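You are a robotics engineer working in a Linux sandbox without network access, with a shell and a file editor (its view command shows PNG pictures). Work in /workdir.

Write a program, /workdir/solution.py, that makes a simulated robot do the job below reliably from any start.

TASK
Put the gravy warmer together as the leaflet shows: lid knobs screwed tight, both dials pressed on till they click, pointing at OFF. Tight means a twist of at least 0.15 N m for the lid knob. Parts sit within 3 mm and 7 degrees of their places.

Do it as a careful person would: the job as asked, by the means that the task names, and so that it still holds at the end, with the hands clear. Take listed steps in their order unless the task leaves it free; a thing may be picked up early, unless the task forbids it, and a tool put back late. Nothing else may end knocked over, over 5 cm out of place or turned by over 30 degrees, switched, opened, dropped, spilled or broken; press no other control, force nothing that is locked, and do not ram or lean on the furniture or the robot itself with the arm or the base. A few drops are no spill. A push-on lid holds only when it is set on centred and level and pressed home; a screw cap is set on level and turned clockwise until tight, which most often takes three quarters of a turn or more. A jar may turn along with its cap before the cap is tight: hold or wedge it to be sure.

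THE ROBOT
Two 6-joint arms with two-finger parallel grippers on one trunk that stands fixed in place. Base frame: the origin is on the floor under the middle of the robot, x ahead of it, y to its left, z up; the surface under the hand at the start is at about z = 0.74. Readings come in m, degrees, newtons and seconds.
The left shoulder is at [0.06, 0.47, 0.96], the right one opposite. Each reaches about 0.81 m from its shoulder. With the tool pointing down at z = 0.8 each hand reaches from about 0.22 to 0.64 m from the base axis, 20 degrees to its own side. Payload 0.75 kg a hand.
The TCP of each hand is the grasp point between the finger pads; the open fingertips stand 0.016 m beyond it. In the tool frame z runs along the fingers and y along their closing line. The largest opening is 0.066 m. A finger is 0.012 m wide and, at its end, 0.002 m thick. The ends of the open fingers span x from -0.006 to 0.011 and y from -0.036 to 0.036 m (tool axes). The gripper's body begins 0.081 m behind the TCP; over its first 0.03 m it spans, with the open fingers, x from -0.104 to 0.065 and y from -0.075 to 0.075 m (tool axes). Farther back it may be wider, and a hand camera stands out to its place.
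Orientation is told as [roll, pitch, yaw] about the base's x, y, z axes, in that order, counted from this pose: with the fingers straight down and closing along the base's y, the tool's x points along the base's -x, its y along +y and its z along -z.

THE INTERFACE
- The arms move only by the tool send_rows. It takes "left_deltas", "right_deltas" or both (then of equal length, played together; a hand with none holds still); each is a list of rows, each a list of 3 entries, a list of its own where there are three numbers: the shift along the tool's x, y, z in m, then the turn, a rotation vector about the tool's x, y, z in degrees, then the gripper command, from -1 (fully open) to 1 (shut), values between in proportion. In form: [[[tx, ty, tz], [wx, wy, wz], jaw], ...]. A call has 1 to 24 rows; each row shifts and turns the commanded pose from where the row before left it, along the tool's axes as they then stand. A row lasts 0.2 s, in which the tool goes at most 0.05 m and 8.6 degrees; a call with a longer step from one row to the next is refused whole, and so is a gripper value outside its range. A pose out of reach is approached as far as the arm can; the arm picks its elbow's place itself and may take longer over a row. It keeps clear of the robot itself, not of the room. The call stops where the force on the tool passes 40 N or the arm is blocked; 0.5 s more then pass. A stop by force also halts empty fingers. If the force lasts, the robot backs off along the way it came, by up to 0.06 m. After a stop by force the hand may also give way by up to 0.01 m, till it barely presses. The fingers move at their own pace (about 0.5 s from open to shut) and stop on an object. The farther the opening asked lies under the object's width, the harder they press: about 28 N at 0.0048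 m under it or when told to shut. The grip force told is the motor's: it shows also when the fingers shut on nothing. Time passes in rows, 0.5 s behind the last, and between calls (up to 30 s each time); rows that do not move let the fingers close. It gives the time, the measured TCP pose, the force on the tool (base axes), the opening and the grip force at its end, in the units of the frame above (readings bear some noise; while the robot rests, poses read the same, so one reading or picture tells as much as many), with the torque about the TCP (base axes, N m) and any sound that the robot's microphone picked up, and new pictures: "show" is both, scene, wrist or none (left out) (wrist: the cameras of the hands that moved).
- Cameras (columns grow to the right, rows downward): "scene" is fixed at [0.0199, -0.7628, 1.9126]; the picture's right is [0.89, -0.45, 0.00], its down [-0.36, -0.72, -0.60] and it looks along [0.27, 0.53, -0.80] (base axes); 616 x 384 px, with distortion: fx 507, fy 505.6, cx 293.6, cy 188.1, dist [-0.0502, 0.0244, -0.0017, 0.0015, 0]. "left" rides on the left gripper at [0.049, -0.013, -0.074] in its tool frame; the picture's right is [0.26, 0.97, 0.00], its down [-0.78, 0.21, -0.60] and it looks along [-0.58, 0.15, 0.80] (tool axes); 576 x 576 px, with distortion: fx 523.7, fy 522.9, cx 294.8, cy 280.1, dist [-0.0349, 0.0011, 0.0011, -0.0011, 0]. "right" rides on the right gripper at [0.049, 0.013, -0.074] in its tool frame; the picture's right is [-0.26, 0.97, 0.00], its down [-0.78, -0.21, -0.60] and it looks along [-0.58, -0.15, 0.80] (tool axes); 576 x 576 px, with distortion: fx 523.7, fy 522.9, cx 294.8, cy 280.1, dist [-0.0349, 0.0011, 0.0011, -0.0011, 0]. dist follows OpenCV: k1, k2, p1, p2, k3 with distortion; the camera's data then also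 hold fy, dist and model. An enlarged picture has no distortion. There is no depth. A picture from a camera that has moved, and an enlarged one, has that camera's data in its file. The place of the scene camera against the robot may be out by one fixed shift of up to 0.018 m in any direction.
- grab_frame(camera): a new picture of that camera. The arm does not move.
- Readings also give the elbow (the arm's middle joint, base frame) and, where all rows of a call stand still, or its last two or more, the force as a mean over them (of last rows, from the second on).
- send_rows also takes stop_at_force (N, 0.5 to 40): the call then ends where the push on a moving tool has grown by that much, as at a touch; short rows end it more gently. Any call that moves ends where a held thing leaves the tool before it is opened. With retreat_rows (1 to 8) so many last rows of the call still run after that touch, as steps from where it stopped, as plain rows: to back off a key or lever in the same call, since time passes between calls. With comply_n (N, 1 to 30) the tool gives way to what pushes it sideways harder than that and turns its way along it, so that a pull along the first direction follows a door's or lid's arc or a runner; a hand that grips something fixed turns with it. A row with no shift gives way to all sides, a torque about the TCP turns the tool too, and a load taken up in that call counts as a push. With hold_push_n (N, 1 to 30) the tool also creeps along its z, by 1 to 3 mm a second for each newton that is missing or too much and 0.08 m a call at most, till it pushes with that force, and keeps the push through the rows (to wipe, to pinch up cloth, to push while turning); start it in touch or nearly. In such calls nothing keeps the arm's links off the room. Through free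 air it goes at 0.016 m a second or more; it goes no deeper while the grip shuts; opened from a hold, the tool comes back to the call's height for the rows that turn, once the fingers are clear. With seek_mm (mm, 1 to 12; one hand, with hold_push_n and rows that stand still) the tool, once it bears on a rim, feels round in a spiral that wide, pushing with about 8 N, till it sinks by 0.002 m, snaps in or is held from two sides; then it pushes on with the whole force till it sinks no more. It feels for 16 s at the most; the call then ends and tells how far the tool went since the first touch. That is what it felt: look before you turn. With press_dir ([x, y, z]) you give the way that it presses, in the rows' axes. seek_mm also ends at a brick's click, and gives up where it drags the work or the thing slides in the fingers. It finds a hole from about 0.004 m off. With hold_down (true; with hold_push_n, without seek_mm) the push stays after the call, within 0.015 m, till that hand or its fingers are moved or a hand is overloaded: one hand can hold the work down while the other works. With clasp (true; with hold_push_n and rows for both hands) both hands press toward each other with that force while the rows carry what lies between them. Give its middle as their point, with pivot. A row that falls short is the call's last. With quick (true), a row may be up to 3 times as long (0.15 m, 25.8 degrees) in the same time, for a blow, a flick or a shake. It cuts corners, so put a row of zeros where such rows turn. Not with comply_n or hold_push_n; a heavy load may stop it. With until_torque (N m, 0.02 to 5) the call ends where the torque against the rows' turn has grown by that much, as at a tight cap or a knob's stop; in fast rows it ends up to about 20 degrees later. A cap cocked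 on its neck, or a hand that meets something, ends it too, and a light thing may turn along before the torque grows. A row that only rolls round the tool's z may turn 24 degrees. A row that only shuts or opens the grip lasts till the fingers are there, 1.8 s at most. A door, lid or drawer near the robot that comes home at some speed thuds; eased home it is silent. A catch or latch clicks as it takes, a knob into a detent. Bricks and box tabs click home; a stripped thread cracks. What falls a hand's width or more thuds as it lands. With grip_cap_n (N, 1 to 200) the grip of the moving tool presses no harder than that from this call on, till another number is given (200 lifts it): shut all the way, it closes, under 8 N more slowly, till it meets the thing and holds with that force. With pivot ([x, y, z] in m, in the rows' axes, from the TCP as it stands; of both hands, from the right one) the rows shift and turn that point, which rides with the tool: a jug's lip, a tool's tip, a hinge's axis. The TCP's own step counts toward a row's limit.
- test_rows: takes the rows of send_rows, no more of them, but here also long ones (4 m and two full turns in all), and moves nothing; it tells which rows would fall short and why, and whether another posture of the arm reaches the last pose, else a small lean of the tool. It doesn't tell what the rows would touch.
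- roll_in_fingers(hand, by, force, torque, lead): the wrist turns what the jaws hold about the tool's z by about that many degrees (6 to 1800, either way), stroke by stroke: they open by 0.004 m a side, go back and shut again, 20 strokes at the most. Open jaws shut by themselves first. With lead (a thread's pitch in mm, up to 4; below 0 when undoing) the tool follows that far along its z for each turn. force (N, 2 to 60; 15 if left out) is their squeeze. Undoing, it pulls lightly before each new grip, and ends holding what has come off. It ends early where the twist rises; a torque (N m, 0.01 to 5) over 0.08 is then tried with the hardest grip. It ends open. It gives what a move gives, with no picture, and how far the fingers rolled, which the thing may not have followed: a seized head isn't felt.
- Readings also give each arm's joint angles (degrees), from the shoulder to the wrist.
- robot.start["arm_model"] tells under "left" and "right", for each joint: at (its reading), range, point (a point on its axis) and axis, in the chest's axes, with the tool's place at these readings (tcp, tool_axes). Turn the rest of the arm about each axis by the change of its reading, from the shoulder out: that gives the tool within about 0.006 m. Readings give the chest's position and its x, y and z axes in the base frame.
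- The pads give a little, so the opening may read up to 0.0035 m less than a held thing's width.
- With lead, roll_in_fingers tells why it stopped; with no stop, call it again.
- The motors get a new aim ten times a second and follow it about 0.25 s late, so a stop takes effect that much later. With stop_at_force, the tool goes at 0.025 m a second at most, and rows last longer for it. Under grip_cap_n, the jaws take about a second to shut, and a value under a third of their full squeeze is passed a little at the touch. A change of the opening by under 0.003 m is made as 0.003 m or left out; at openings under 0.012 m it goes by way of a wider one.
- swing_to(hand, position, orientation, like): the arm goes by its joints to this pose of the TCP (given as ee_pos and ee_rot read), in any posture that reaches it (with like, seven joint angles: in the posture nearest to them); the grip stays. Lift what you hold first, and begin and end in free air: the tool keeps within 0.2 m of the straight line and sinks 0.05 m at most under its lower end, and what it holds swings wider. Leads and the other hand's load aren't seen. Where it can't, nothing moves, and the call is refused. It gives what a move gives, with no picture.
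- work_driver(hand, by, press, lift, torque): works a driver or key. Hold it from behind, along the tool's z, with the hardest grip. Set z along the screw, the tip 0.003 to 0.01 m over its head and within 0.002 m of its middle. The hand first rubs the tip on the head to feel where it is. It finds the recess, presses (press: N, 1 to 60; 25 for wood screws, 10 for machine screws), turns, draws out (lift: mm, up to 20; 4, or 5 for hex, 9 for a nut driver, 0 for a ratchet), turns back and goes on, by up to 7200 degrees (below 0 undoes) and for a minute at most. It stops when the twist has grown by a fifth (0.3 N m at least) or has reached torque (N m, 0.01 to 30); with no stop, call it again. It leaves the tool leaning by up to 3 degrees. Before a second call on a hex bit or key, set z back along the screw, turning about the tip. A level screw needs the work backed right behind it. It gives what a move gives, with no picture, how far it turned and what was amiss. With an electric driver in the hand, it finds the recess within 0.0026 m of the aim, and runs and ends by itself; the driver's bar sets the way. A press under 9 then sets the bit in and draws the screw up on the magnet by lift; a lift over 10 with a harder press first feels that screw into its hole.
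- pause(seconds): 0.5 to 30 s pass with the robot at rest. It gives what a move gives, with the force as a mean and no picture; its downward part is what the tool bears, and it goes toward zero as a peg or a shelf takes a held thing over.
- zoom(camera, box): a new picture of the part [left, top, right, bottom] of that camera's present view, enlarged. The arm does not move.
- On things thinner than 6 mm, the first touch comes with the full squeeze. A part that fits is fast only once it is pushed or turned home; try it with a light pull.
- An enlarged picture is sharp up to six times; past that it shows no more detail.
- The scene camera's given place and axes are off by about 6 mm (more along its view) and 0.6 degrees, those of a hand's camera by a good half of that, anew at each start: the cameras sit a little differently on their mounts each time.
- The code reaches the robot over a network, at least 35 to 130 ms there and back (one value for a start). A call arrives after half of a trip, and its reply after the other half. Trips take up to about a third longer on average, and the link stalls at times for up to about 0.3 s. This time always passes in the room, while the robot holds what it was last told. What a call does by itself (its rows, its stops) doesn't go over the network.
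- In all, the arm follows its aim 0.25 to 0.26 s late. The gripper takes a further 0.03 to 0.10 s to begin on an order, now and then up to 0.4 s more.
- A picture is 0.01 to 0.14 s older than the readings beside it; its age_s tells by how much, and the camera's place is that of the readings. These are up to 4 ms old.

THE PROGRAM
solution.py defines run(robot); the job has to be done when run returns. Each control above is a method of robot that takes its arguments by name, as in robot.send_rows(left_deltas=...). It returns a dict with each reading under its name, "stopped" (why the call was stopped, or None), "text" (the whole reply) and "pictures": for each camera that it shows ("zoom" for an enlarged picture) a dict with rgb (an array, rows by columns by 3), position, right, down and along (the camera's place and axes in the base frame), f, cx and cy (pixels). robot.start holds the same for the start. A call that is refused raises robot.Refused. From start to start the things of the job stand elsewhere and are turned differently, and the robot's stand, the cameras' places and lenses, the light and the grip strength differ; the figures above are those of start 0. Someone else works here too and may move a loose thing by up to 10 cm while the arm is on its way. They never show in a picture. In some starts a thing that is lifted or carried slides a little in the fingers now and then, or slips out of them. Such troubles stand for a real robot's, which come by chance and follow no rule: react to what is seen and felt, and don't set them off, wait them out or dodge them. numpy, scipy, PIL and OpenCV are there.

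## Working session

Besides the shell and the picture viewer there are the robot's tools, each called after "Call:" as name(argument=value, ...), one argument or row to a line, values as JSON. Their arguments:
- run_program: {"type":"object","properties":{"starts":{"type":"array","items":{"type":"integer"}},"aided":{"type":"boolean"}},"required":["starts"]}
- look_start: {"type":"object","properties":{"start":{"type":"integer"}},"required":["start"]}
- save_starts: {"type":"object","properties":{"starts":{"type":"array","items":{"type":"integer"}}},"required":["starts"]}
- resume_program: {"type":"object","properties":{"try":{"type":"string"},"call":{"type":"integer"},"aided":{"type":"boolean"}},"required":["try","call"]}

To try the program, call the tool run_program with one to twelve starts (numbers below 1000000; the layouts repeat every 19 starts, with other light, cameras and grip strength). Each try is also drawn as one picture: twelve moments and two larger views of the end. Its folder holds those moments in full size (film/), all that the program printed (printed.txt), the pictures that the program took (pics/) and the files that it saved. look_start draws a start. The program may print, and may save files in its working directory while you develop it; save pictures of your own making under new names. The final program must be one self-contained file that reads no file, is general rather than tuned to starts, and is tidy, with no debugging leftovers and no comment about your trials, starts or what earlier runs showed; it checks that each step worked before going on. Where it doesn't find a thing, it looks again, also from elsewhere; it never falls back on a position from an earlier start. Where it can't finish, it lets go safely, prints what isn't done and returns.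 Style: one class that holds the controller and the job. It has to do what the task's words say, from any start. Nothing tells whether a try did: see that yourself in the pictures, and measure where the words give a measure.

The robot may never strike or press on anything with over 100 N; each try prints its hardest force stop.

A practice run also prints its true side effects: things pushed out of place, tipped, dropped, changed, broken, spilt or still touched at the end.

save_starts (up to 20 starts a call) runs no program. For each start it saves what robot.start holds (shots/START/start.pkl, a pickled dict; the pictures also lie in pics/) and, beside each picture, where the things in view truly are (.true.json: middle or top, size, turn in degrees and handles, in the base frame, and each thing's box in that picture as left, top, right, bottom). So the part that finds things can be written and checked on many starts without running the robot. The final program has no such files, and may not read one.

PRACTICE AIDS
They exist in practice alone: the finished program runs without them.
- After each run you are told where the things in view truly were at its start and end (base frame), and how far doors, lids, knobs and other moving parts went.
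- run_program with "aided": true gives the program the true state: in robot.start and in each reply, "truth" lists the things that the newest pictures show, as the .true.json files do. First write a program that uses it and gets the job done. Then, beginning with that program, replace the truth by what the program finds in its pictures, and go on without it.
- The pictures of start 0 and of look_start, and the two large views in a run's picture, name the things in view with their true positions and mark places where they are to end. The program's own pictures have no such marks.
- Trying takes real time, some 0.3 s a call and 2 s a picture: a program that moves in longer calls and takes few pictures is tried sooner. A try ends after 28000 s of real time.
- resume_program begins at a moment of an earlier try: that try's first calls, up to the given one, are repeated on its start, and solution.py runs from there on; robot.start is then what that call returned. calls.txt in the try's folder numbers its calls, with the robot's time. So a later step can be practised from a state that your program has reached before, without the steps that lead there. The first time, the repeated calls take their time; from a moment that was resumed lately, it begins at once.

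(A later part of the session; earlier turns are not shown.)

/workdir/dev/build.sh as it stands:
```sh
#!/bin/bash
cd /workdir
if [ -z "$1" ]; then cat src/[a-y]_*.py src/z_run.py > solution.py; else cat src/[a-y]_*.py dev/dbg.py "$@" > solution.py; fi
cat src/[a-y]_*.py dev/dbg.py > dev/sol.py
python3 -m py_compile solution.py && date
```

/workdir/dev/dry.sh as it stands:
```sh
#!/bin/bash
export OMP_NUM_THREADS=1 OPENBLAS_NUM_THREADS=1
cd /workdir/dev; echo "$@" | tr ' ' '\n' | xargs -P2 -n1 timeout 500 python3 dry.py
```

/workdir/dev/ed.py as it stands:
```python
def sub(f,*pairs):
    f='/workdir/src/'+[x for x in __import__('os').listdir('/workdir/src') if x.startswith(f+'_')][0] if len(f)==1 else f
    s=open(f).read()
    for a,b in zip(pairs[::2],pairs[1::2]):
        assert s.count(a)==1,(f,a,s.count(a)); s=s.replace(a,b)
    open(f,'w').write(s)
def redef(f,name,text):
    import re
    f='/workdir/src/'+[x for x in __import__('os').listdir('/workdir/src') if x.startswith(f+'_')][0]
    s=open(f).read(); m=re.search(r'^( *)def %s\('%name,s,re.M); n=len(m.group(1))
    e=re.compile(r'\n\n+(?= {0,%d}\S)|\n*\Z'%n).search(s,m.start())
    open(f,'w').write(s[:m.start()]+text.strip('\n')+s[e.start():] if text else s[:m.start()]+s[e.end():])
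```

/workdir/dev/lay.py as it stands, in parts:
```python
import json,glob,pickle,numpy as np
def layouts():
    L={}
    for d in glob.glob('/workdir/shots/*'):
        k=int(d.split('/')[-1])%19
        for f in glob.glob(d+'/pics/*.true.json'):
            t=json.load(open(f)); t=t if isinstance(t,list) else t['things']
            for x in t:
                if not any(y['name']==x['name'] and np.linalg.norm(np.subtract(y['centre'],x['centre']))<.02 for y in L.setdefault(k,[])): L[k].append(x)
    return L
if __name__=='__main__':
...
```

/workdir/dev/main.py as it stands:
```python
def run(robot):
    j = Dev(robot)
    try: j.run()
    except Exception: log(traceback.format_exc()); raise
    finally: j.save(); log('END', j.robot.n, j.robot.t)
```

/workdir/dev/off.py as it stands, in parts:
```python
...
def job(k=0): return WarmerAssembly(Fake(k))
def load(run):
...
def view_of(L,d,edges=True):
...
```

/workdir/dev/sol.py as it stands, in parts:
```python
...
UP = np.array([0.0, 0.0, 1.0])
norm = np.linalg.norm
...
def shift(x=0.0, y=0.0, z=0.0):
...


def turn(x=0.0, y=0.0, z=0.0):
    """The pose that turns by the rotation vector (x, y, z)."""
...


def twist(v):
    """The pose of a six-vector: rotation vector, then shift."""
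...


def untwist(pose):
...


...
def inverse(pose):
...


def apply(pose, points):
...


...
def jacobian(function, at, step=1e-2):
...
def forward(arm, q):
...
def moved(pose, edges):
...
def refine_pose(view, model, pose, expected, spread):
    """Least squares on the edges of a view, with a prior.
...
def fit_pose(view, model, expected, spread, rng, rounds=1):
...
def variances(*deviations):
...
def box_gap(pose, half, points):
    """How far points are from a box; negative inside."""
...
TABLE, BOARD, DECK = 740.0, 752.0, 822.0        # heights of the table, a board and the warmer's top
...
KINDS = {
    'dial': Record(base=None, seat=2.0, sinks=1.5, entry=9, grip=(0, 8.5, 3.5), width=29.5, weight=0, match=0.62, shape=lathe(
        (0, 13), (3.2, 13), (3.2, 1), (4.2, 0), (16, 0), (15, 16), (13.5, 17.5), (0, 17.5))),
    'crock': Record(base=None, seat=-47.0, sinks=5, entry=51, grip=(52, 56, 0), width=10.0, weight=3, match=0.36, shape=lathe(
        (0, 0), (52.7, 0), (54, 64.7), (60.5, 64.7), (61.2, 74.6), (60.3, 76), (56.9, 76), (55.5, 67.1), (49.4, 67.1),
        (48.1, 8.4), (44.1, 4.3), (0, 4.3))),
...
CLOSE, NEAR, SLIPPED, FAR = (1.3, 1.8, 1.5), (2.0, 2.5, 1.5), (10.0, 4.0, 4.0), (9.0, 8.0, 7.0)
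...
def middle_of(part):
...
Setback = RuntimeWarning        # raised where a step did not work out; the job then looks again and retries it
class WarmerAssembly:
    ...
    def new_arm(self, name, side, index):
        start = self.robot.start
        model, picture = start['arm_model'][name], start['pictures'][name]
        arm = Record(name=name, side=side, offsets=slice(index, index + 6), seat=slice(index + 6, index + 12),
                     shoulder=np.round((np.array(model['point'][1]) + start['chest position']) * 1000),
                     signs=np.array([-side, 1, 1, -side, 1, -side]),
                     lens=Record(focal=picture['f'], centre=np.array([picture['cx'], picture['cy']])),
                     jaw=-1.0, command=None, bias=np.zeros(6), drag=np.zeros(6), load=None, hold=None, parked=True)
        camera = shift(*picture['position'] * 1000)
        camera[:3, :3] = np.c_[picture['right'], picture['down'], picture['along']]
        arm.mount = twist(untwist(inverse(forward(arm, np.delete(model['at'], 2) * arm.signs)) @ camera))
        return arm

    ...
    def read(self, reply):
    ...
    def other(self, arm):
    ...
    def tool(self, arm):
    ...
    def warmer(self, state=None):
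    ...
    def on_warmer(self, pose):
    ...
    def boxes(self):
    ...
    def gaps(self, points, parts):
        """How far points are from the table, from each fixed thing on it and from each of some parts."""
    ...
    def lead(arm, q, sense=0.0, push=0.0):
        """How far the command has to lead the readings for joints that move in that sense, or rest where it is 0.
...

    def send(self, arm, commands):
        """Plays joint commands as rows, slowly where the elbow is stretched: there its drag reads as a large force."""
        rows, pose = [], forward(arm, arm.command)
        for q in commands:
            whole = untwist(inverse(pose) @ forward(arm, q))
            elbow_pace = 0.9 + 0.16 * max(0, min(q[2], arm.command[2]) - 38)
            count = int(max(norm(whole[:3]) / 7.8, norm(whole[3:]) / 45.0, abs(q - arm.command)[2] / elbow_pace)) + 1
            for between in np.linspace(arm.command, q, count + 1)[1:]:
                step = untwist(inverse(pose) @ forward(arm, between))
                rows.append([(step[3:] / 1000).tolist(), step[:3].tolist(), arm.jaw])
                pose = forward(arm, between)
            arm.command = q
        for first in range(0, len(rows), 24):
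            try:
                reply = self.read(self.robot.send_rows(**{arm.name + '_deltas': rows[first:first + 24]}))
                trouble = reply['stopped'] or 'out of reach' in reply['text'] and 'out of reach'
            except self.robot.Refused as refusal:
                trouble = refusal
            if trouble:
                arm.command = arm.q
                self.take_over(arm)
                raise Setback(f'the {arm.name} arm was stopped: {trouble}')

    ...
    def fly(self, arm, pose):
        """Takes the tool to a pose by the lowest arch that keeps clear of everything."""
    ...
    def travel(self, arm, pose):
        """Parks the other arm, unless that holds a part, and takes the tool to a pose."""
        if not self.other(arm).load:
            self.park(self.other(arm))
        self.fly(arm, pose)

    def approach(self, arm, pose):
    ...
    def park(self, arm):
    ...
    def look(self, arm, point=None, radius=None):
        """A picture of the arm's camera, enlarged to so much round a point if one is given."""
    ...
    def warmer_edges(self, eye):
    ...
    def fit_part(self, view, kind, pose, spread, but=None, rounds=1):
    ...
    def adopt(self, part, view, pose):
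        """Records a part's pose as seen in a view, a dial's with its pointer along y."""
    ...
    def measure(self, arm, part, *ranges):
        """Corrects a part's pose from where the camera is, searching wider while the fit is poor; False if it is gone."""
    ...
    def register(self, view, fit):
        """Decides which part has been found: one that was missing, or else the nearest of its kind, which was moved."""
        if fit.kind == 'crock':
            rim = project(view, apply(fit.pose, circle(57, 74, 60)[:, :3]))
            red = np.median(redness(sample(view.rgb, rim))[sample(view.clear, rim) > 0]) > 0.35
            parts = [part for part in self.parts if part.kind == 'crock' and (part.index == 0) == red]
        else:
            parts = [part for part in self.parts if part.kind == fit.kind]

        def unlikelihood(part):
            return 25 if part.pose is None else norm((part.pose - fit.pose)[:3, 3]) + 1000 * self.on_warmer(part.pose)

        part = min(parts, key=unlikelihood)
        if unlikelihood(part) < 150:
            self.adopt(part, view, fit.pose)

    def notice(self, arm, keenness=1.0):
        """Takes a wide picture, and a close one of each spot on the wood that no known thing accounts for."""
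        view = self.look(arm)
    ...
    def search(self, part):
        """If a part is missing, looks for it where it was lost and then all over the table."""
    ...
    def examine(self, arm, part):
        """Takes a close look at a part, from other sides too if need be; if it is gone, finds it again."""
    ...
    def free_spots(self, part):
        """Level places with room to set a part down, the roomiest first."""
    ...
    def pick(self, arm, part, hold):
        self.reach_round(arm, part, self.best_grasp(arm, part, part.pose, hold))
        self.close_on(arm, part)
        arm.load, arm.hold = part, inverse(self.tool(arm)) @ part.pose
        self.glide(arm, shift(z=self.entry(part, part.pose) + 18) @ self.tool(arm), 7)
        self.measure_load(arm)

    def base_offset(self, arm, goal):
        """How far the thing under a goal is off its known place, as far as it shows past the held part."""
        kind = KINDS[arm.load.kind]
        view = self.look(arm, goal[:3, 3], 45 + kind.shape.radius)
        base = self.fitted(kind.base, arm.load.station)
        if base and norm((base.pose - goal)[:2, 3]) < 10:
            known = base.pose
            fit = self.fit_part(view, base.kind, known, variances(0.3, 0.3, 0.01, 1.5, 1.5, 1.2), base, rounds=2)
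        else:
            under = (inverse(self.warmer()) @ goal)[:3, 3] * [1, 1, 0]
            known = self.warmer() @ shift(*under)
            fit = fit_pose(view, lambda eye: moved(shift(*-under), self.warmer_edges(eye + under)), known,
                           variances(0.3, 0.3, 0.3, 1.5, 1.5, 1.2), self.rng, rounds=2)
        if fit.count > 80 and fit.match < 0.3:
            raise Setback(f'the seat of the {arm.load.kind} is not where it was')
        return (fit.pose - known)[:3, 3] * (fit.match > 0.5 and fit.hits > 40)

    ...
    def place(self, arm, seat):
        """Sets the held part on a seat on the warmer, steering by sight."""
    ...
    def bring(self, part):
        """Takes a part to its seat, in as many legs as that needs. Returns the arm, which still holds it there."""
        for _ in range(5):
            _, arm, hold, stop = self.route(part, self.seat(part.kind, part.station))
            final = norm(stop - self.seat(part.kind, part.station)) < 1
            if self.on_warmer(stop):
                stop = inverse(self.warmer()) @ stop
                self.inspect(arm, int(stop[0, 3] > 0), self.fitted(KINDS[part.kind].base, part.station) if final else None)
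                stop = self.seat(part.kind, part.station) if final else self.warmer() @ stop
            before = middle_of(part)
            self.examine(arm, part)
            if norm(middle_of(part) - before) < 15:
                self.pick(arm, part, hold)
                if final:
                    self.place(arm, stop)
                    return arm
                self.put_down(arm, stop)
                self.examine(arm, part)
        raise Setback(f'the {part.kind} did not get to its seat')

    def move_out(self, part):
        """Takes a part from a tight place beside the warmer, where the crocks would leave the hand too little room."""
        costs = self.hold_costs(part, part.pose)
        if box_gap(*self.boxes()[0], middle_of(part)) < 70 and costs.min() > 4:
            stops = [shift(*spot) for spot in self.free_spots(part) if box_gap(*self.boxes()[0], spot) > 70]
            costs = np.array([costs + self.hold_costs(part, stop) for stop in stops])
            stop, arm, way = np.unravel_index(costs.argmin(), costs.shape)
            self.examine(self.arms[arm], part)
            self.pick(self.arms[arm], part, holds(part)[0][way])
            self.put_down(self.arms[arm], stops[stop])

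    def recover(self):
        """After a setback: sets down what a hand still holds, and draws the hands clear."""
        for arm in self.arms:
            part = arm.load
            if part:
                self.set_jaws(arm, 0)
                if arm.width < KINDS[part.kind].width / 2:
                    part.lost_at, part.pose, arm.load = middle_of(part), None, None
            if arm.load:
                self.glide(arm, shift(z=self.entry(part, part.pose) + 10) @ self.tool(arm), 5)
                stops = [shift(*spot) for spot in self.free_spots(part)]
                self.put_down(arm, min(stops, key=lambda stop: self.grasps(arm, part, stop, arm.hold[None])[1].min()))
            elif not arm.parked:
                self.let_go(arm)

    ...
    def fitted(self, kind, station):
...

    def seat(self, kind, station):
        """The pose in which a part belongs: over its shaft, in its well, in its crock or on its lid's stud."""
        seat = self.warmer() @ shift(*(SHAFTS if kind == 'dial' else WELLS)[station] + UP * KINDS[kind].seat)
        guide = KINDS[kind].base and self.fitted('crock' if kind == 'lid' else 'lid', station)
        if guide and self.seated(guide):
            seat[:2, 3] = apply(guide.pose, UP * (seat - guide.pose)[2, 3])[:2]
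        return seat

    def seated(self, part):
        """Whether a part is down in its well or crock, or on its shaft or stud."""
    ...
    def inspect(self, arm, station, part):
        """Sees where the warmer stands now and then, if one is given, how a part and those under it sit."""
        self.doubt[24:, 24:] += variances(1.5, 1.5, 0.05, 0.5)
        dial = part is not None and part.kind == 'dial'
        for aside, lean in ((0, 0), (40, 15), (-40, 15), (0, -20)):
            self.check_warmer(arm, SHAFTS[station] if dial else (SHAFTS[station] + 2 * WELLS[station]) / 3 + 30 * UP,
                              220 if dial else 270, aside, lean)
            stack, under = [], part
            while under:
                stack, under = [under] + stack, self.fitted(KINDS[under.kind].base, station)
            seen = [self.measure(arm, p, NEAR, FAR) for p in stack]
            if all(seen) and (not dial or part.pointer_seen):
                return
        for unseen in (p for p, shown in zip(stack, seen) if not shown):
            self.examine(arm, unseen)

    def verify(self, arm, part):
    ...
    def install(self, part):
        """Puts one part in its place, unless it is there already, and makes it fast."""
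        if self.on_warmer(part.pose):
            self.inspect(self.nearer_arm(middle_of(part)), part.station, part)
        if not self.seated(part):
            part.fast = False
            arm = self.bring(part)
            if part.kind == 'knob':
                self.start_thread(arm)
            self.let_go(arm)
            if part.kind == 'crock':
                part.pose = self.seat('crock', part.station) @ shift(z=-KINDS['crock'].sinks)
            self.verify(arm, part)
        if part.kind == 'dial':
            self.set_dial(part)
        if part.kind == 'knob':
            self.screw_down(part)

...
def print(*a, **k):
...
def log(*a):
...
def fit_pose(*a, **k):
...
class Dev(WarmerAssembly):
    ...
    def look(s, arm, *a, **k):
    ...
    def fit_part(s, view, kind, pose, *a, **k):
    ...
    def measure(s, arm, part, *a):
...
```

View /workdir/v/a.png

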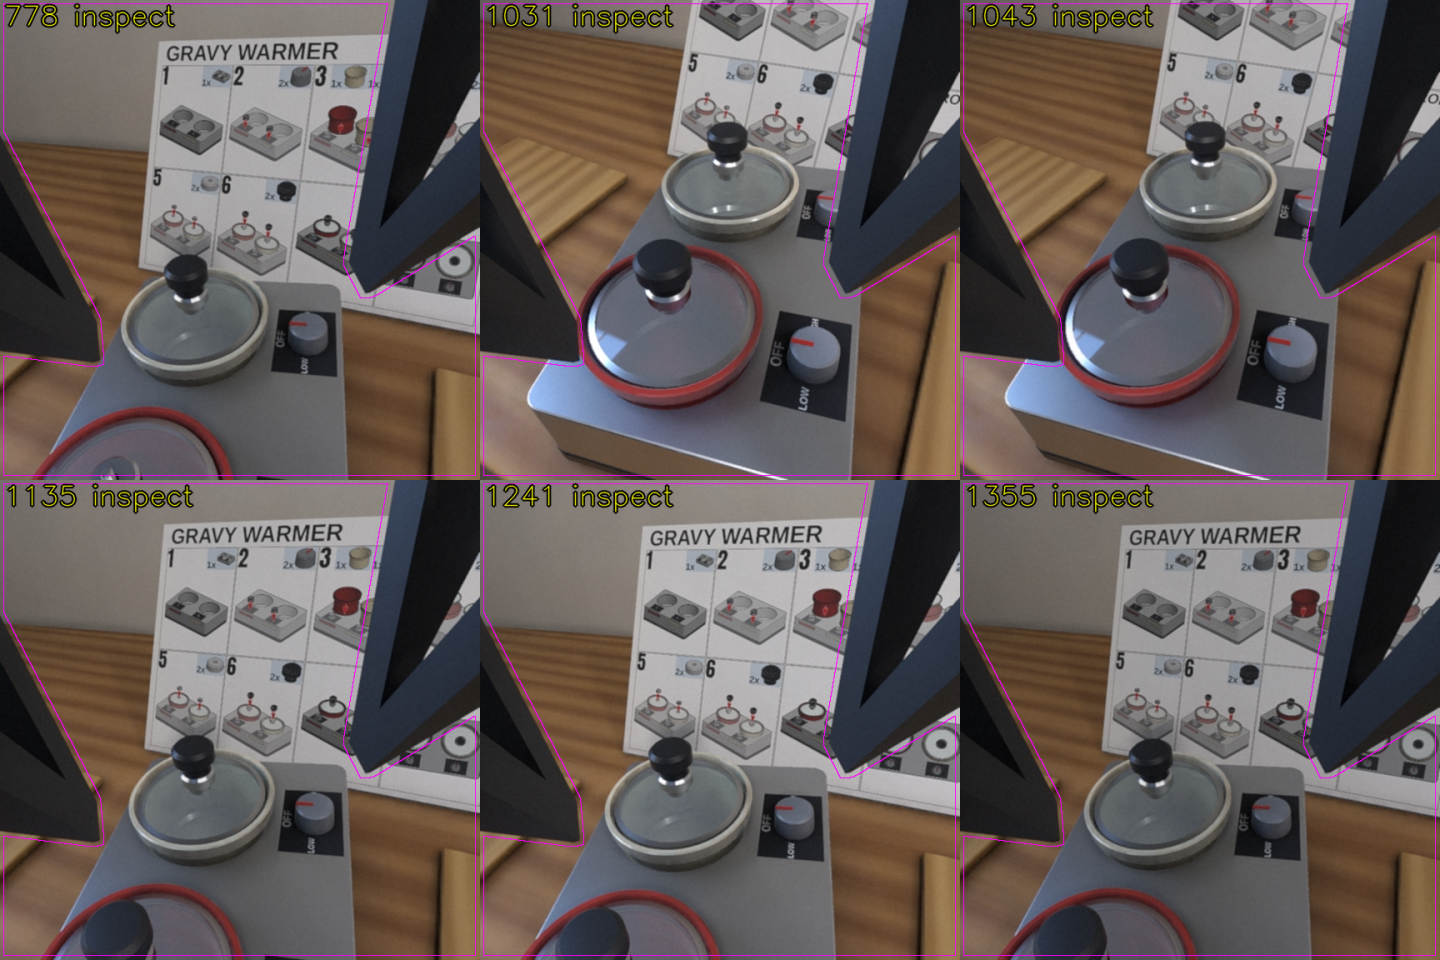

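```bash
cd /workdir/dev && cat > r1.py <<'E'
from off import *
import os
def one(run):
    L=load(run); J=job(); V=L['views']; out=[]; TR={e['n']:e.get('truth') for e in L['log']}
    for i,d in enumerate(V[:-3]):
        if d['tag'].endswith('inspect') and not d['fits'] and V[i+1]['fits'] and V[i+1]['fits'][0][0]=='crock' and V[i+1]['tag']==d['tag']:
            J.state=V[i+1]['state']; J.parts=[Record(**p) for p in d['parts']]
            v=view_of(L,d); v.pose=V[i+1]['pose']; W=J.warmer()
            T=TR[V[i+1]['n']] or []; T0=(TR[d['n']] or [])+T
            w=[t for t in T0 if t['name']=='gravy warmer']
            if not w: continue
            WT=shift(w[0]['centre'][0]*1000,w[0]['centre'][1]*1000,DECK)@turn(z=w[0]['yaw'])
            f=V[i+1]['fits'][0]
            if f[2]<.5: continue
            c=min([t for t in T0 if t['name'].endswith('crock')],key=lambda t:norm(np.array(t['centre'])*1000-f[1][:3,3]))
            true=apply(inverse(WT),np.array(c['centre'])*1000); true[2]=20
            ic=inverse(v.pose)@W
            wob=jacobian(lambda x:untwist(inverse(ic)@twist(x)@ic),np.zeros(6))
            res=[apply(inverse(W)@f[1],UP*72)-true]
            for sp in ((.15,.15,.2,.5,.5,.5),(.3,.3,.3,.5,.5,.5),(.3,.3,.2,.2,.2,.2),(.5,.5,.5,1,1,1),(.5,.5,.5,2,2,2)):
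                g=refine_pose(v,J.warmer_edges,W,W,wob@variances(*sp)@wob.T) if 0 else fit_pose(v,J.warmer_edges,W,wob@variances(*sp)@wob.T,J.rng)
                res.append(apply(inverse(g.pose)@f[1],UP*72)-true)
            out.append((run,int(true[0]>0),d['n'],np.array(res)))
    return out
if __name__=='__main__':
    from multiprocessing import Pool
    R=sum(Pool(2).map(one,[r.split('/')[-1] for r in sorted(glob.glob('/workdir/runs/023_*'))]),[])
    pickle.dump(R,open('r1.pkl','wb'))
    np.set_printoptions(precision=2)
    A=np.array([r[3] for r in R]); print(len(A)); print('mean',A.mean(0)); print('sd',A.std(0))
    B=np.vstack([ (lambda a:a-a.mean(0))(np.array([r[3] for r in R if r[:2]==k])) for k in {r[:2] for r in R}])
    print('sd within',B.std(0)); print('max lateral within',norm(B[...,:2],axis=-1).max(0))
E
OMP_NUM_THREADS=1 OPENBLAS_NUM_THREADS=1 python3 r1.py
```

```text
240
mean [[-0.26 -0.55  0.12]
 [-0.23 -0.58  0.14]
 [-0.23 -0.58  0.13]
 [-0.23 -0.58  0.15]
 [-0.24 -0.57  0.1 ]
 [-0.24 -0.56  0.07]]
sd [[0.96 0.88 0.6 ]
 [1.06 0.88 0.68]
 [1.06 0.88 0.68]
 [1.06 0.87 0.66]
 [1.07 0.88 0.72]
 [1.08 0.88 0.76]]
sd within [[0.64 0.59 0.44]
 [0.7  0.58 0.48]
 [0.7  0.58 0.48]
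 [0.71 0.58 0.48]
 [0.7  0.58 0.49]
 [0.7  0.58 0.51]]
max lateral within [3.64 4.26 4.26 4.27 4.23 4.18]
```

```bash
cd /workdir/dev && cat > r2.py <<'E'
from off import *
np.set_printoptions(precision=2)
def shiftof(a,b):
    A=cv2.imread(a['file'],0).astype(np.float32); B=cv2.imread(b['file'],0).astype(np.float32)
    s=a['focal']/b['focal']; M=np.array([[s,0,a['centre'][0]-s*b['centre'][0]],[0,s,a['centre'][1]-s*b['centre'][1]]],np.float32)
    Aw=cv2.warpAffine(A,M,(576,576),flags=cv2.INTER_CUBIC|cv2.WARP_INVERSE_MAP)
    B=cv2.GaussianBlur(B,(0,0),max(1,.7/s))
    try: _,W=cv2.findTransformECC(Aw[130:450,130:450],B[130:450,130:450],np.eye(2,3,dtype=np.float32),cv2.MOTION_TRANSLATION,(3,80,1e-5),None,9)
    except: return np.full(2,np.nan)
    return W[:,2]*523/b['focal']
L=load(sys.argv[1]); V=L['views']; E={e['n']:e for e in L['log']}
for i,d in enumerate(V[:-3]):
    if d['tag'].endswith('inspect') and not d['fits'] and V[i+1]['fits'] and V[i+1]['fits'][0][0]=='crock' and V[i+1]['tag']==d['tag'] and d['n']>700:
        n=d['n']; k=d['arm']+'_joint angles'
        print(n,shiftof(d,V[i+1]),shiftof(V[i+1],V[i+2]),[E[m].get('time') for m in (n-1,n,n+1)],E[n-1].get(k),E[n+1].get(k))
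print(E[1136].keys())
E
python3 r2.py 023_start139; cat ../runs/023_start139/pics/$(ls ../runs/023_start139/pics | grep json | tail -1)
```

```text
778 [-0.09  2.04] [ 0.03 -0.03] [1160.1, None, None] [42.1, 15.6, 0.0, 76.9, -4.2, 69.7, 7.1] None
785 [0.53 0.08] [0.04 0.06] [1172.4, None, None] [73.1, 30.5, 0.0, 70.9, -28.6, 57.6, 56.9] None
818 [ 0.01 -0.09] [0.05 0.04] [1222.3, None, None] [73.1, 30.5, 0.0, 70.9, -28.4, 57.2, 56.5] None
923 [-0.51  0.37] [0.04 0.03] [1450.6, None, None] [47.4, 12.7, 0.0, 86.0, -2.9, 73.2, 5.4] None
978 [-0.03  0.08] [ 0.03 -0.04] [1543.9, None, None] [47.5, 12.8, 0.0, 86.0, -3.1, 73.2, 5.8] None
1031 [0.34 0.94] [ 0.02 -0.  ] [1591.3, None, None] [47.8, 12.6, 0.0, 86.0, -3.1, 73.0, 5.9] None
1043 [-0.56 -1.28] [0.03 0.01] [1602.7, None, None] [47.6, 12.4, 0.0, 86.3, -3.0, 72.9, 5.6] None
1092 [0.81 0.92] [-0.01 -0.01] [1648.2, None, None] [47.7, 12.6, 0.0, 86.1, -3.0, 72.8, 5.7] None
1129 [0.42 1.47] [-0.04  0.03] [1683.4, None, None] [47.6, 12.5, 0.0, 86.2, -2.8, 73.1, 5.5] None
1135 [ 0.04 -4.89] [-0.06 -0.25] [1687.7, None, None] [42.4, 15.1, 0.0, 77.5, -3.9, 69.0, 7.2] None
1241 [0.83 7.98] [-0.01  0.01] [1780.0, None, None] [42.2, 15.6, 0.0, 77.0, -3.8, 69.0, 7.0] None
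1287 [0.92 3.29] [0.01 0.03] [1823.7, None, None] [42.4, 15.3, 0.0, 77.2, -4.1, 69.0, 7.3] None
1316 [1.77 5.92] [0.03 0.05] [1853.8, None, None] [42.2, 15.3, 0.0, 77.4, -3.8, 69.0, 6.9] None
1355 [1.16 1.94] [0.01 0.04] [1891.7, None, None] [42.2, 15.4, 0.0, 77.1, -4.1, 69.3, 7.0] None
dict_keys(['n', 'call', 'stopped', '2.34 times; it has an f, cx and cy of its own', 'truth'])
{"position": [0.4609, -0.1426, 0.934], "right": [-0.9761, -0.1213, 0.1801], "down": [0.1197, 0.3914, 0.9124], "along": [-0.1811, 0.9122, -0.3675], "f": 909.7, "cx": 296.7, "cy": 460.9, "age_s": 0.104}
```

```bash
cd /workdir/dev && cat > r3.py <<'E'
from off import *
np.set_printoptions(precision=2)
src=open('r2.py').read(); exec(src[src.index('def shiftof'):src.index('L=load')])
def cam(d):
    j=json.load(open(d['file'][:-3]+'json')); P=np.eye(4); P[:3,3]=np.array(j['position'])*1000; P[:3,:3]=np.c_[j['right'],j['down'],j['along']]; return twist(untwist(P)),j['age_s']
from collections import defaultdict
S=defaultdict(list)
for run in sys.argv[1:]:
  L=load(run); V=L['views']; E={e['n']:e for e in L['log']}; A={a.name:a for a in L['arms']}
  for i,d in enumerate(V[:-1]):
    if V[i-1]['n']!=d['n']-1:
        a=A[d['arm']]; c=cam(d); r=untwist(inverse(forward(a,d['q'])@a.mount)@c[0]); tag=d['tag'].split('/')[-1]
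        S['read '+tag].append(norm(r[:2])*523*np.pi/180)
        if V[i+1]['n']==d['n']+1 and V[i+1]['focal']>=d['focal']*.8:
            s=shiftof(d,V[i+1]); t=untwist(inverse(c[0])@cam(V[i+1])[0])
            S['img '+tag].append(norm(s))
            if norm(s)>3: print(run,d['n'],tag,s,t,c[1],r)
for k,v in sorted(S.items()): print(k,len(v),np.nanpercentile(v,[50,90,99]))
E
python3 r3.py 023_start139 023_start146
```

```text
023_start139 63 notice [ 2.44 -1.91] [-0.02 -0.01  0.04 -0.05  0.22  0.  ] 0.132 [-0.05 -0.01  0.05 -0.45  0.09  0.23]
023_start139 113 inspect [-1.49  5.35] [ 0.2   0.05  0.   -0.08 -0.13 -0.33] 0.122 [ 0.08  0.03  0.11  0.18  0.33 -0.59]
023_start139 161 inspect [1.22 4.48] [ 0.06 -0.03  0.   -0.06 -0.11 -0.07] 0.122 [ 0.11 -0.07 -0.03  0.03 -0.5  -0.24]
023_start139 334 inspect [ 0.05 -4.11] [-0.08  0.01 -0.04 -0.11  0.06  0.18] 0.103 [-0.08 -0.   -0.02 -0.19  0.17  0.2 ]
023_start139 366 inspect [-2.81 -2.38] [-0.05  0.15  0.08 -0.57  0.71 -0.32] 0.121 [-0.04  0.18  0.08 -0.19  0.42 -0.48]
023_start139 404 inspect [0.99 3.01] [ 0.04 -0.    0.   -0.12 -0.07 -0.5 ] 0.129 [ 0.03 -0.05  0.03 -0.19 -0.24 -0.35]
023_start139 446 inspect [ 0.11 10.88] [ 0.28  0.01  0.07  0.03 -0.45 -0.46] 0.125 [ 0.23 -0.02 -0.03 -0.08 -0.26 -0.62]
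023_start139 1037 inspect [2.89 2.86] [ 0.08 -0.    0.03 -0.17  0.17  0.01] 0.112 [ 0.09 -0.07  0.04 -0.31 -0.05 -0.18]
023_start139 1135 inspect [ 0.04 -4.89] [-0.15  0.04  0.03  0.43  0.99  0.42] 0.111 [-0.02 -0.03 -0.02 -0.13 -0.04  0.34]
023_start139 1241 inspect [0.83 7.98] [ 0.21 -0.03  0.01 -0.19 -0.34 -0.51] 0.126 [ 0.2  -0.04 -0.06 -0.23 -0.48 -0.36]
023_start139 1287 inspect [0.92 3.29] [ 0.06 -0.01 -0.   -0.19 -0.34 -0.51] 0.106 [ 0.09 -0.05 -0.03 -0.36 -0.73 -0.42]
023_start139 1316 inspect [1.77 5.92] [ 0.16 -0.05 -0.03 -0.16 -0.13 -0.38] 0.124 [ 0.14 -0.06 -0.03 -0.44 -0.4  -0.49]
img centre 28 [0.06 0.46 0.93]
img inspect 68 [0.99 4.08 8.96]
img notice 15 [0.89 2.16 2.97]
img pick 1 [0.31 0.31 0.31]
img place 2 [0.08 0.13 0.14]
img second_sight 4 [0.45 1.4  1.68]
img wind 5 [0.3  0.58 0.67]
read base 16 [0.49 0.71 0.87]
read centre 95 [0.5  0.82 0.94]
read examine 24 [0.4  0.72 1.06]
read find_warmer 5 [0.46 0.88 1.03]
read inspect 76 [0.55 1.09 1.91]
read notice 20 [0.48 0.75 1.29]
read pick 62 [0.53 1.23 1.72]
read place 64 [0.42 0.95 1.29]
read point_at_off 14 [0.6  1.17 1.21]
read press_home 4 [0.61 0.87 0.93]
read put_down 2 [1.15 1.46 1.53]
read second_sight 4 [0.37 0.42 0.42]
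read survey 32 [0.58 0.96 1.37]
read wind 78 [0.69 1.11 1.55]
```

```bash
cd /workdir && for f in runs/0{1,2}*/log.txt; do grep -B4 "!! Setback" $f | grep -v "^--" | awk -v f=$(echo $f | cut -d/ -f2) '/!!/{print f, n, $0} $1 ~ /^[0-9]+$/ {n=$1}' ; done | grep -i "fingers" | cut -c1-110; grep -h "HEARD" runs/0{1,2}*/log.txt | sed -E 's/#[0-9]+//' | sort | uniq -c | sort -rn | head; grep -H -B3 -A3 "thud" runs/0{1,2}*/log.txt | cut -c6-130 | head -60
```

```text
023_start140 236 !! Setback: the crock is not at the fingers.
     48     HEARD snap
      1     HEARD thud
023_start141/log.txt-413   closed 16.8
023_start141/log.txt-415   m lid 0.69/312  d [ 0.1  0.3 -0.1] tilt 0.4 [ 407.9 -298.5  775.2]  T [0.  7.5 0.1] 0 -91.0
023_start141/log.txt-415  > place right t=614
023_start141/log.txt:   #416 HEARD thud
023_start141/log.txt-   #416 STOPPED stopped in row 6 (right hand): the held thing left the tool; the commanded pose is now t
023_start141/log.txt-!! Setback: the right arm was stopped: stopped in row 6 (right hand): the held thing left the tool; the 
023_start141/log.txt-417 > recover t=618
```

```bash
cd /workdir && dev/lg 141 405 500 140; grep -l "left the tool" runs/*/log.txt runs/*/printed.txt runs/*/calls.txt 2>/dev/null
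```

```text
407   m lid 0.85/375  d [-0.2 -1.1 -0.] tilt 0.3 [407.4 -298.8 751.9] T [-0.5 7.9 0.4] 0 -91.0
409   m lid 0.75/367  d [-0. -0.1 -0.2] tilt 0.3 [407.3 -299. 751.7] T [-0.4 8. 0.6] 0 -91.0
411   settle 2 [0.6 1.2 0.6] [0.4 -0.8 0.8]
413   closed 16.8
415   m lid 0.69/312  d [0.1 0.3 -0.1] tilt 0.4 [407.9 -298.5 775.2] T [0. 7.5 0.1] 0 -91.0
415  > place right t=614
   #416 HEARD thud
   #416 STOPPED stopped in row 6 (right hand): the held thing left the tool; the commanded pose is now the measured one
!! Setback: the right arm was stopped: stopped in row 6 (right hand): the held thing left the tool; the commanded pose is now the measured o
417 > recover t=618
424 > search lid1 t=626
425  > notice right t=630
427   identify [402. -294. 780.] ('lid', '0.82', array([411.6, -297.8, 752.2]), 0)
428   identify [683. -238. 757.] ('collar', '0.63', array([679.5, -249. , 772.5]), 87)
428 > install lid1 t=630
428  route lid 1 cost 2.1 right lean 30 direct 0.7s
428  > inspect right crock1 t=630
430   learn True 0.88/155 [0.1 0.1 -0. -0.]
431   m crock 0.75/386  d [-0.1 -0. -0.3] tilt 0.1 w [75. 21.9 -51.9] T [-4.1 10.1 -0.3] 0 -104.0
431  > examine right lid1 t=640
433   m lid 0.77/358  d [0.2 -0.3 -0.1] tilt 0.1 [411.9 -298. 752.1] T [0.1 7. 0.2] 0 -91.0
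433  > pick right lid1 t=644
438   m lid 0.86/363  d [-0.7 -0.7 -0.4] tilt 0.3 [411.3 -298.7 751.7] T [0.8 7.7 0.6] 0 -91.0
440   m lid 0.75/366  d [-0.1 0.3 -0.3] tilt 0.4 [411.2 -298.4 751.4] T [0.9 7.4 0.9] 0 -91.0
440   settle 0 [0.2 -0. 0.4] [0.2 -0. 0.4]
442   closed 16.8
444   m lid 0.74/311  d [0.1 -0.1 0.3] tilt 0.6 [412.2 -297.5 776.2] T [1.1 7.5 0.1] 0 -91.0
444  > place right t=660
451   m lid 0.58/310  d [0.1 0.1 -0.1] tilt 0.3 w [76.6 20.9 57.4] T [-4.3 10.8 -0.2] 1 -171.0
452   glide [0.1 -0.4 -2.4] F [3. 1. 4.] e73
453   base [0. 0. 0.] 0.00/0
454   glide [-0.3 -0.2 -1.5] F [2. 1. 3.] e74
455   m lid 0.68/311  d [-0.1 -0.2 0.1] tilt 0.1 w [75.3 21.4 31.6] T [-3.7 11.4 -0.4] 0 -171.0
455   settle 0 [-0.4 -0.4 0.1] [-0.4 -0.4 0.1]
456   glide [-0.2 -0.2 -0.4] F [2. 1. 8.] e75
457   m lid 0.69/310  d [0.1 0.2 -0.1] tilt 0.4 w [75. 21.8 15.5] T [-4. 11. -0.4] 0 -171.0
462  > inspect right lid1 t=686
464   learn True 0.88/152 [-0.2 -0.1 -0. -0.]
465   m crock 0.74/243  d [2.7 1. 1.3] tilt 0.1 w [74. 24.6 -50.6] T [-6.6 9.2 -1.6] 0 -104.0
466   m lid 0.79/321  d [1.9 0.9 1.1] tilt 0.3 w [73.8 23.4 16.9] T [-5.3 10. -1.8] 0 -171.0
466 > search collarNone t=688
466 > search collarNone t=688
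466 > search collarNone t=688
466 > search collarNone t=688
466 route collar 0 cost 2.5 left lean 40 direct 0.4s
466 route collar 1 cost 3.3 right lean 20 direct 0.5s
466 route collar 0 cost 7.3 left lean 10 ('via', array([305., 55., 740.]), 0) 16.1s
466 route collar 1 cost 6.5 right lean 40 direct 1.1s
466 > search collar1 t=688
466 > install collar1 t=688
466  route collar 1 cost 3.3 right lean 20 direct 0.6s
466  > inspect right lid1 t=688
468   learn True 0.87/165 [0.3 0.2 -0. 0.]
469   m crock 0.76/243  d [-2.4 -0.5 -0.9] tilt 0.2 w [74.6 22.1 -51.5] T [-4.5 9.5 -0.6] 0 -104.0
470   m lid 0.71/368  d [-2.2 -0.3 -1.] tilt 0.1 w [74.2 21.2 15.9] T [-3.5 10.1 -0.8] 0 -171.0
470  > examine right collar1 t=702
472   m collar 0.94/216  d [-0.7 -2.3 0.4] tilt 0.0 [412.3 -524.5 739.7] T [3.7 7.5 0.3] 0 107.0
472  > pick right collar1 t=707
477   m collar 0.91/214  d [-1.4 -1.2 0.2] tilt 0.1 [410.9 -525.7 739.9] T [5.1 8.7 0.1] 0 107.0
479   m collar 0.94/200  d [-0.1 -0.1 -0.] tilt 0.1 [410.9 -525.9 739.9] T [5.1 8.9 0.1] 0 107.0
480   settle 1 [1.5 -0.2 1.8] [0.5 -0.2 0.6]
482   closed 26.7
484   m collar 0.96/156  d [0.1 0.2 0.2] tilt 0.4 [412.8 -525.7 764.8] T [5.2 9.7 0.2] 0 107.0
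484  > place right t=724
487   m collar 0.88/156  d [-0.1 -0.1 0.1] tilt 0.5 w [73.9 21. 85.3] T [-4.4 10.9 -0.5] 1 -143.0
488   glide [-0.9 -1.4 -0.9] F [19. 13. 0.] e56
489   base [0.5 -1.2 -0.2] 0.71/276
490   glide [-0.2 -0.9 -2.8] F [4. 3. 4.] e57
491   m collar 0.84/156  d [-0. 0. -0.] tilt 0.6 w [76.2 21.4 60.5] T [-3.8 11.2 -0.6] 1 -143.0
495   settle 4 [-0.2 -0.9 -1.3] [-0.2 -0.8 -1.]
496   glide [-1.9 -0.9 -6.6] F [4. 2. 4.] e59
497   m collar 0.81/149  d [0. 0. -0.] tilt 0.6 w [76.2 19.6 41.7] T [-4. 11.1 0.2] 1 -142.0
498   glide [-0.2 -0.5 -0.2] F [6. 5. 10.] e59
499   m collar 0.80/143  d [0. 0. -0.] tilt 0.1 w [75.8 21.4 38.] T [-4.7 10.7 -0.2] 0 -142.0
runs/020_start117/log.txt
runs/023_start141/log.txt
runs/020_start117/printed.txt
runs/023_start141/printed.txt
```

```bash
cd /workdir && for s in 020_start117 023_start141; do grep -B5 -A9 "STOPPED.*left the tool" runs/$s/log.txt | sed -E 's/\[ +/[/g; s/ +\]/]/g; s/([^0-9 ]|\.[0-9]) +/\1 /g' | cut -c1-130; done | sed -n '1,16p;31,60p'
```

```text
1119    closed 32.4
1124    orbit 460..160 push 14 twist 0.17 [-4. 0.8 -5.6] dr [1.9 -3.5] F [-1. -2. 4.] e71
1130    m knob 0.97/180  d [-0.8 1.1 -0.2] tilt 0.3 w [79.8 18.1 47.] T [1.8 -3.3 1.] 0 -93.0
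1139    settle 9 [0.1 3. 1.4] [-0.5 3.2 -2.7]
1141    closed 31.8
   #1143 STOPPED stopped in row 8 (left hand): the held thing left the tool; the commanded pose is now the measured one
!! Trying again: the left arm was stopped: stopped in row 8 (left hand): the held thing left the tool; the commanded pose is now t
1144 > recover t=2082
1149 > search knob1 t=2089
1149 > install knob1 t=2089
1149  > inspect left knob1 t=2089
1151   learn True 0.91/277 [-0.1 -0.2 0. -0.1]
1152   m crock 0.62/215  d [-0.5 -2.7 -0.] tilt 0.1 w [74.4 24.6 -50.8] T [0.7 0.1 -1.2] 0 -93.0
1153   m lid 0.85/167  d [-2.6 -6. -0.3] tilt 0.2 w [76.3 26.2 16.5] T [0.1 -0.3 -1.2] 0 -37.0
1154   m collar 0.95/57  d [-3.7 -6. -0.4] tilt 0.1 w [76.2 26.8 38.2] T [0.3 0.3 -0.2] 0 -137.0
379   m lid 0.67/368  d [-0.2 0.2 -0.] tilt 0.4 [401.7 -304.1 751.7] T [0.4 7. -0.4] 0 -90.0
--
411   settle 2 [0.6 1.2 0.6] [0.4 -0.8 0.8]
413   closed 16.8
415   m lid 0.69/312  d [0.1 0.3 -0.1] tilt 0.4 [407.9 -298.5 775.2] T [0. 7.5 0.1] 0 -91.0
415  > place right t=614
   #416 HEARD thud
   #416 STOPPED stopped in row 6 (right hand): the held thing left the tool; the commanded pose is now the measured one
!! Setback: the right arm was stopped: stopped in row 6 (right hand): the held thing left the tool; the commanded pose is now the 
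417 > recover t=618
424 > search lid1 t=626
425  > notice right t=630
427   identify [402. -294. 780.] ('lid', '0.82', array([411.6, -297.8, 752.2]), 0)
428   identify [683. -238. 757.] ('collar', '0.63', array([679.5, -249. , 772.5]), 87)
428 > install lid1 t=630
428  route lid 1 cost 2.1 right lean 30 direct 0.7s
428  > inspect right crock1 t=630
```

```bash
cd /workdir && rm -rf src_old && cp -r src src_old && cd dev && python3 - <<'E'
from ed import *
sub('d','''    def send(self, arm, commands):
        """Plays joint commands as rows, slowly where the elbow is stretched: there its drag reads as a large force."""
        rows, pose = [], forward(arm, arm.command)
        for q in commands:
            whole = untwist(inverse(pose) @ forward(arm, q))
            elbow_pace = 0.9 + 0.16 * max(0, min(q[2], arm.command[2]) - 38)
            count = int(max(norm(whole[:3]) / 7.8, norm(whole[3:]) / 45.0, abs(q - arm.command)[2] / elbow_pace)) + 1
''','''    def send(self, arm, commands):
        """Plays joint commands as rows; a stretched elbow and a shoulder that lifts hard go slowly, or they stall."""
        rows, pose = [], forward(arm, arm.command)
        for q in commands:
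            whole, (_, rise, bend, *_) = untwist(inverse(pose) @ forward(arm, q)), arm.command - q
            shoulder_pace = 0.8 + 7 * max(0, 3.25 + self.lead(arm, arm.command, -1.0)[1])
            elbow_pace = 0.9 + 0.16 * max(0, min(q[2], arm.command[2]) - 38)
            count = int(max(norm(whole[:3]) / 7.8, norm(whole[3:]) / 45.0, rise / shoulder_pace, abs(bend) / elbow_pace)) + 1
''','''        """Parks the other arm, unless that holds a part, and takes the tool to a pose."""
        if not self.other(arm).load:
            self.park(self.other(arm))
        self.fly(arm, pose)
''','''        """Parks the other arm, unless that holds a part, takes the tool to a pose and lets its swing die down."""
        if not self.other(arm).load:
            self.park(self.other(arm))
        self.fly(arm, pose)
        self.read(self.robot.pause(seconds=0.8))
''')
sub('e','''        part = min(parts, key=unlikelihood)
        if unlikelihood(part) < 150:
            self.adopt(part, view, fit.pose)
''','''        part = min(parts, key=unlikelihood)
        disproved = part.lost_at is not None and norm(middle_of(fit) - part.lost_at) < 12
        suspect = disproved or unlikelihood(part) > 25 or self.table and self.gaps(middle_of(fit), [])[-2] < 25
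        if unlikelihood(part) < 150 and (fit.match > 1.15 * KINDS[fit.kind].match or not suspect):
            self.adopt(part, view, fit.pose)
''')
redef('f','base_offset','''
    def base_offset(self, arm, goal):
        """How far the thing under a goal is off its known place, as far as it shows past the held part."""
        kind, under = KINDS[arm.load.kind], (inverse(self.warmer()) @ goal)[:3, 3] * [1, 1, 0]
        view, known = self.look(arm, goal[:3, 3], 45 + kind.shape.radius), self.warmer() @ shift(*under)
        fits = [fit_pose(view, lambda eye: moved(shift(*-under), self.warmer_edges(eye + under)), known,
                         variances(0.3, 0.3, 0.3, 1.5, 1.5, 1.2), self.rng, rounds=2)]
        for base in self.stack(arm.load)[:-1]:
            known = base.pose
            fits.append(self.fit_part(view, base.kind, known, variances(0.3, 0.3, 0.01, 1.5, 1.5, 1.2), base, rounds=2))
        if fits[-1].count > 80 and max(fit.match for fit in fits) < 0.3:
            raise Setback(f'the seat of the {arm.load.kind} is not where it was')
        return (fits[-1].pose - known)[:3, 3] * (fits[-1].match > 0.5 and fits[-1].hits > 40)
'''.replace('self.stack(','self.pile('))
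sub('g','''    def seat(self, kind, station):
''','''    def pile(self, part):
        """A part and those that belong under it, lowest first."""
        return self.pile(self.fitted(KINDS[part.kind].base, part.station)) + [part] if part else []

    def seat(self, kind, station):
''','''            stack, under = [], part
            while under:
                stack, under = [under] + stack, self.fitted(KINDS[under.kind].base, station)
            seen = [self.measure(arm, p, NEAR, FAR) for p in stack]
            if all(seen) and (not dial or part.pointer_seen):
                return
        for unseen in (p for p, shown in zip(stack, seen) if not shown):
            self.examine(arm, unseen)
''','''            unseen = [layer for layer in self.pile(part) if not self.measure(arm, layer, NEAR, FAR)]
            if not unseen and (not dial or part.pointer_seen):
                return
        for layer in unseen:
            self.examine(arm, layer)
''')
E
cd /workdir; grep -B1 -A1 "'collar', '0.63'" runs/023*/log.txt | cut -c1-150;  cd dev; python3 - <<'E'
from off import *
import sys
for r in sorted(glob.glob('/workdir/runs/023_*')):
    L=pickle.load(open(r+'/log.pkl','rb')); S=pickle.loads(L['snaps'][0][1])
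    print(r[-3:], min(box_gap(*L['table'].boxes[2], middle_of(p)) for p in S['parts'] if p.pose is not None).round(), box_gap(*L['table'].boxes[2],np.array([683,-245,772.])).round(), [a.bias[1].round(2) for a in L['arms']],[a.drag[1].round(2) for a in L['arms']])
E
```

```text
runs/023_start141/log.txt-396   identify [ 402. -294.  780.] ('lid', '0.82', array([ 406.8, -297.3,  751.6]), 0)
runs/023_start141/log.txt:397   identify [ 683. -238.  757.] ('collar', '0.63', array([ 679. , -248.6,  771.4]), 87)
runs/023_start141/log.txt-397 > install lid1 t=583
--
runs/023_start141/log.txt-427   identify [ 402. -294.  780.] ('lid', '0.82', array([ 411.6, -297.8,  752.2]), 0)
runs/023_start141/log.txt:428   identify [ 683. -238.  757.] ('collar', '0.63', array([ 679.5, -249. ,  772.5]), 87)
runs/023_start141/log.txt-428 > install lid1 t=630
135 142.0 70.0 [np.float64(0.04), np.float64(-0.04)] [np.float64(-0.13), np.float64(0.09)]
136 169.0 63.0 [np.float64(-0.0), np.float64(-0.06)] [np.float64(0.03), np.float64(0.02)]
137 171.0 149.0 [np.float64(0.05), np.float64(-0.09)] [np.float64(-0.05), np.float64(0.04)]
139 86.0 60.0 [np.float64(0.02), np.float64(0.05)] [np.float64(-0.13), np.float64(-0.08)]
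140 138.0 167.0 [np.float64(0.12), np.float64(-0.05)] [np.float64(-0.03), np.float64(0.09)]
141 141.0 6.0 [np.float64(-0.06), np.float64(0.23)] [np.float64(0.04), np.float64(0.0)]
142 155.0 143.0 [np.float64(-0.06), np.float64(-0.03)] [np.float64(-0.03), np.float64(0.0)]
146 103.0 31.0 [np.float64(0.03), np.float64(0.01)] [np.float64(-0.01), np.float64(0.09)]
149 144.0 139.0 [np.float64(0.15), np.float64(-0.03)] [np.float64(0.01), np.float64(0.02)]
150 81.0 45.0 [np.float64(-0.05), np.float64(-0.03)] [np.float64(-0.05), np.float64(-0.05)]
```

```bash
cd /workdir/dev && python3 - <<'E'
from ed import *
sub('e','''        disproved = part.lost_at is not None and norm(middle_of(fit) - part.lost_at) < 12
        suspect = disproved or unlikelihood(part) > 25 or self.table and self.gaps(middle_of(fit), [])[-2] < 25
''','''        sought_in_vain = part.lost_at is not None and norm(middle_of(fit) - part.lost_at) < 12
        at_leaflet = self.table and box_gap(*self.table.boxes[-1], middle_of(fit)) < 25
        suspect = sought_in_vain or at_leaflet or unlikelihood(part) > 25
''')
sub('d',"load=None, hold=None, parked=True)","load=None, hold=None, origin=None,\n                     parked=True)")
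sub('f','''        arm.load, arm.hold = part, inverse(self.tool(arm)) @ part.pose
''','''        arm.load, arm.hold, arm.origin = part, inverse(self.tool(arm)) @ part.pose, part.pose
''','''                stops = [shift(*spot) for spot in self.free_spots(part)]
                self.put_down''','''                stops = [shift(*spot) for spot in self.free_spots(part)] or [arm.origin]
                self.put_down''','''if box_gap(*self.boxes()[0], spot) > 70]
''','''if box_gap(*self.boxes()[0], spot) > 70] or [part.pose]
''','''            if self.on_warmer(stop):
                stop = inverse(self.warmer()) @ stop
                self.inspect(arm, int(stop[0, 3] > 0), self.fitted(KINDS[part.kind].base, part.station) if final else None)
                stop = self.seat(part.kind, part.station) if final else self.warmer() @ stop
            before = middle_of(part)
            self.examine(arm, part)
            if norm(middle_of(part) - before) < 15:
                self.pick(arm, part, hold)
                if final:
                    self.place(arm, stop)
''','''            if final and KINDS[part.kind].base:
                self.verify(arm, self.pile(part)[-2])
            elif self.on_warmer(stop):
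                stop = inverse(self.warmer()) @ stop
                self.inspect(arm, int(stop[0, 3] > 0), None)
                stop = self.warmer() @ stop
            before = middle_of(part)
            self.examine(arm, part)
            if norm(middle_of(part) - before) < 15:
                self.pick(arm, part, hold)
                if final:
                    self.place(arm, self.seat(part.kind, part.station))
''')
sub('g','''        """Puts one part in its place, unless it is there already, and makes it fast."""
''','''        """Puts one part in its place, unless it is there already, and makes it fast; first what has come off under it."""
        for layer in self.pile(part)[:-1]:
            if not self.seated(layer):
                self.search(layer)
                self.install(layer)
''')
E
cd /workdir && dev/build.sh dev/main.py && grep -n "def \|pause" dev/dry.py | head -30
```

```text
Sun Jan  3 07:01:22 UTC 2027
6:    def __init__(s):
8:    def bind(s,j):
10:    def reply(s):
16:    def swing_to(s,hand,position,orientation,like):
18:    def send_rows(s,**k):
42:    def save(s): pass
43:    def survey(s):
63:    def follow(s,arm,path,push=0.):
68:    def fly(s,*a):
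70:    def orbit(s,part,stance,a,b,push=0.,drift=(0,0)):
74:    def look(s,arm,*a): return Record(arm=arm)
75:    def sight_warmer(s,*a,**k): return True
76:    def measure(s,arm,part,*a):
80:    def base_offset(s,*a): return np.zeros(3)
```

```bash
cd /workdir && sed -i 's/^    def swing_to(s,hand/    def pause(s,seconds): return s.reply()\n&/' dev/dry.py && dev/dry.sh 0 15 2>&1 | tail -8 | cut -c1-200
```

```text
98    stance left lean 40 280.0 360.0
146  route crock 0 cost 4.1 left lean 30 direct 0.7s
146  route crock 1 cost 0.8 right lean 15 direct 0.9s
146   route crock 0 cost 4.1 left lean 30 direct 0.6s
179   route crock 1 cost 0.8 right lean 15 direct 1.1s
356    stance right lean 45 0.0 80.0
568    stance right lean 35 350.0 470.0
The gravy warmer is put together.
```

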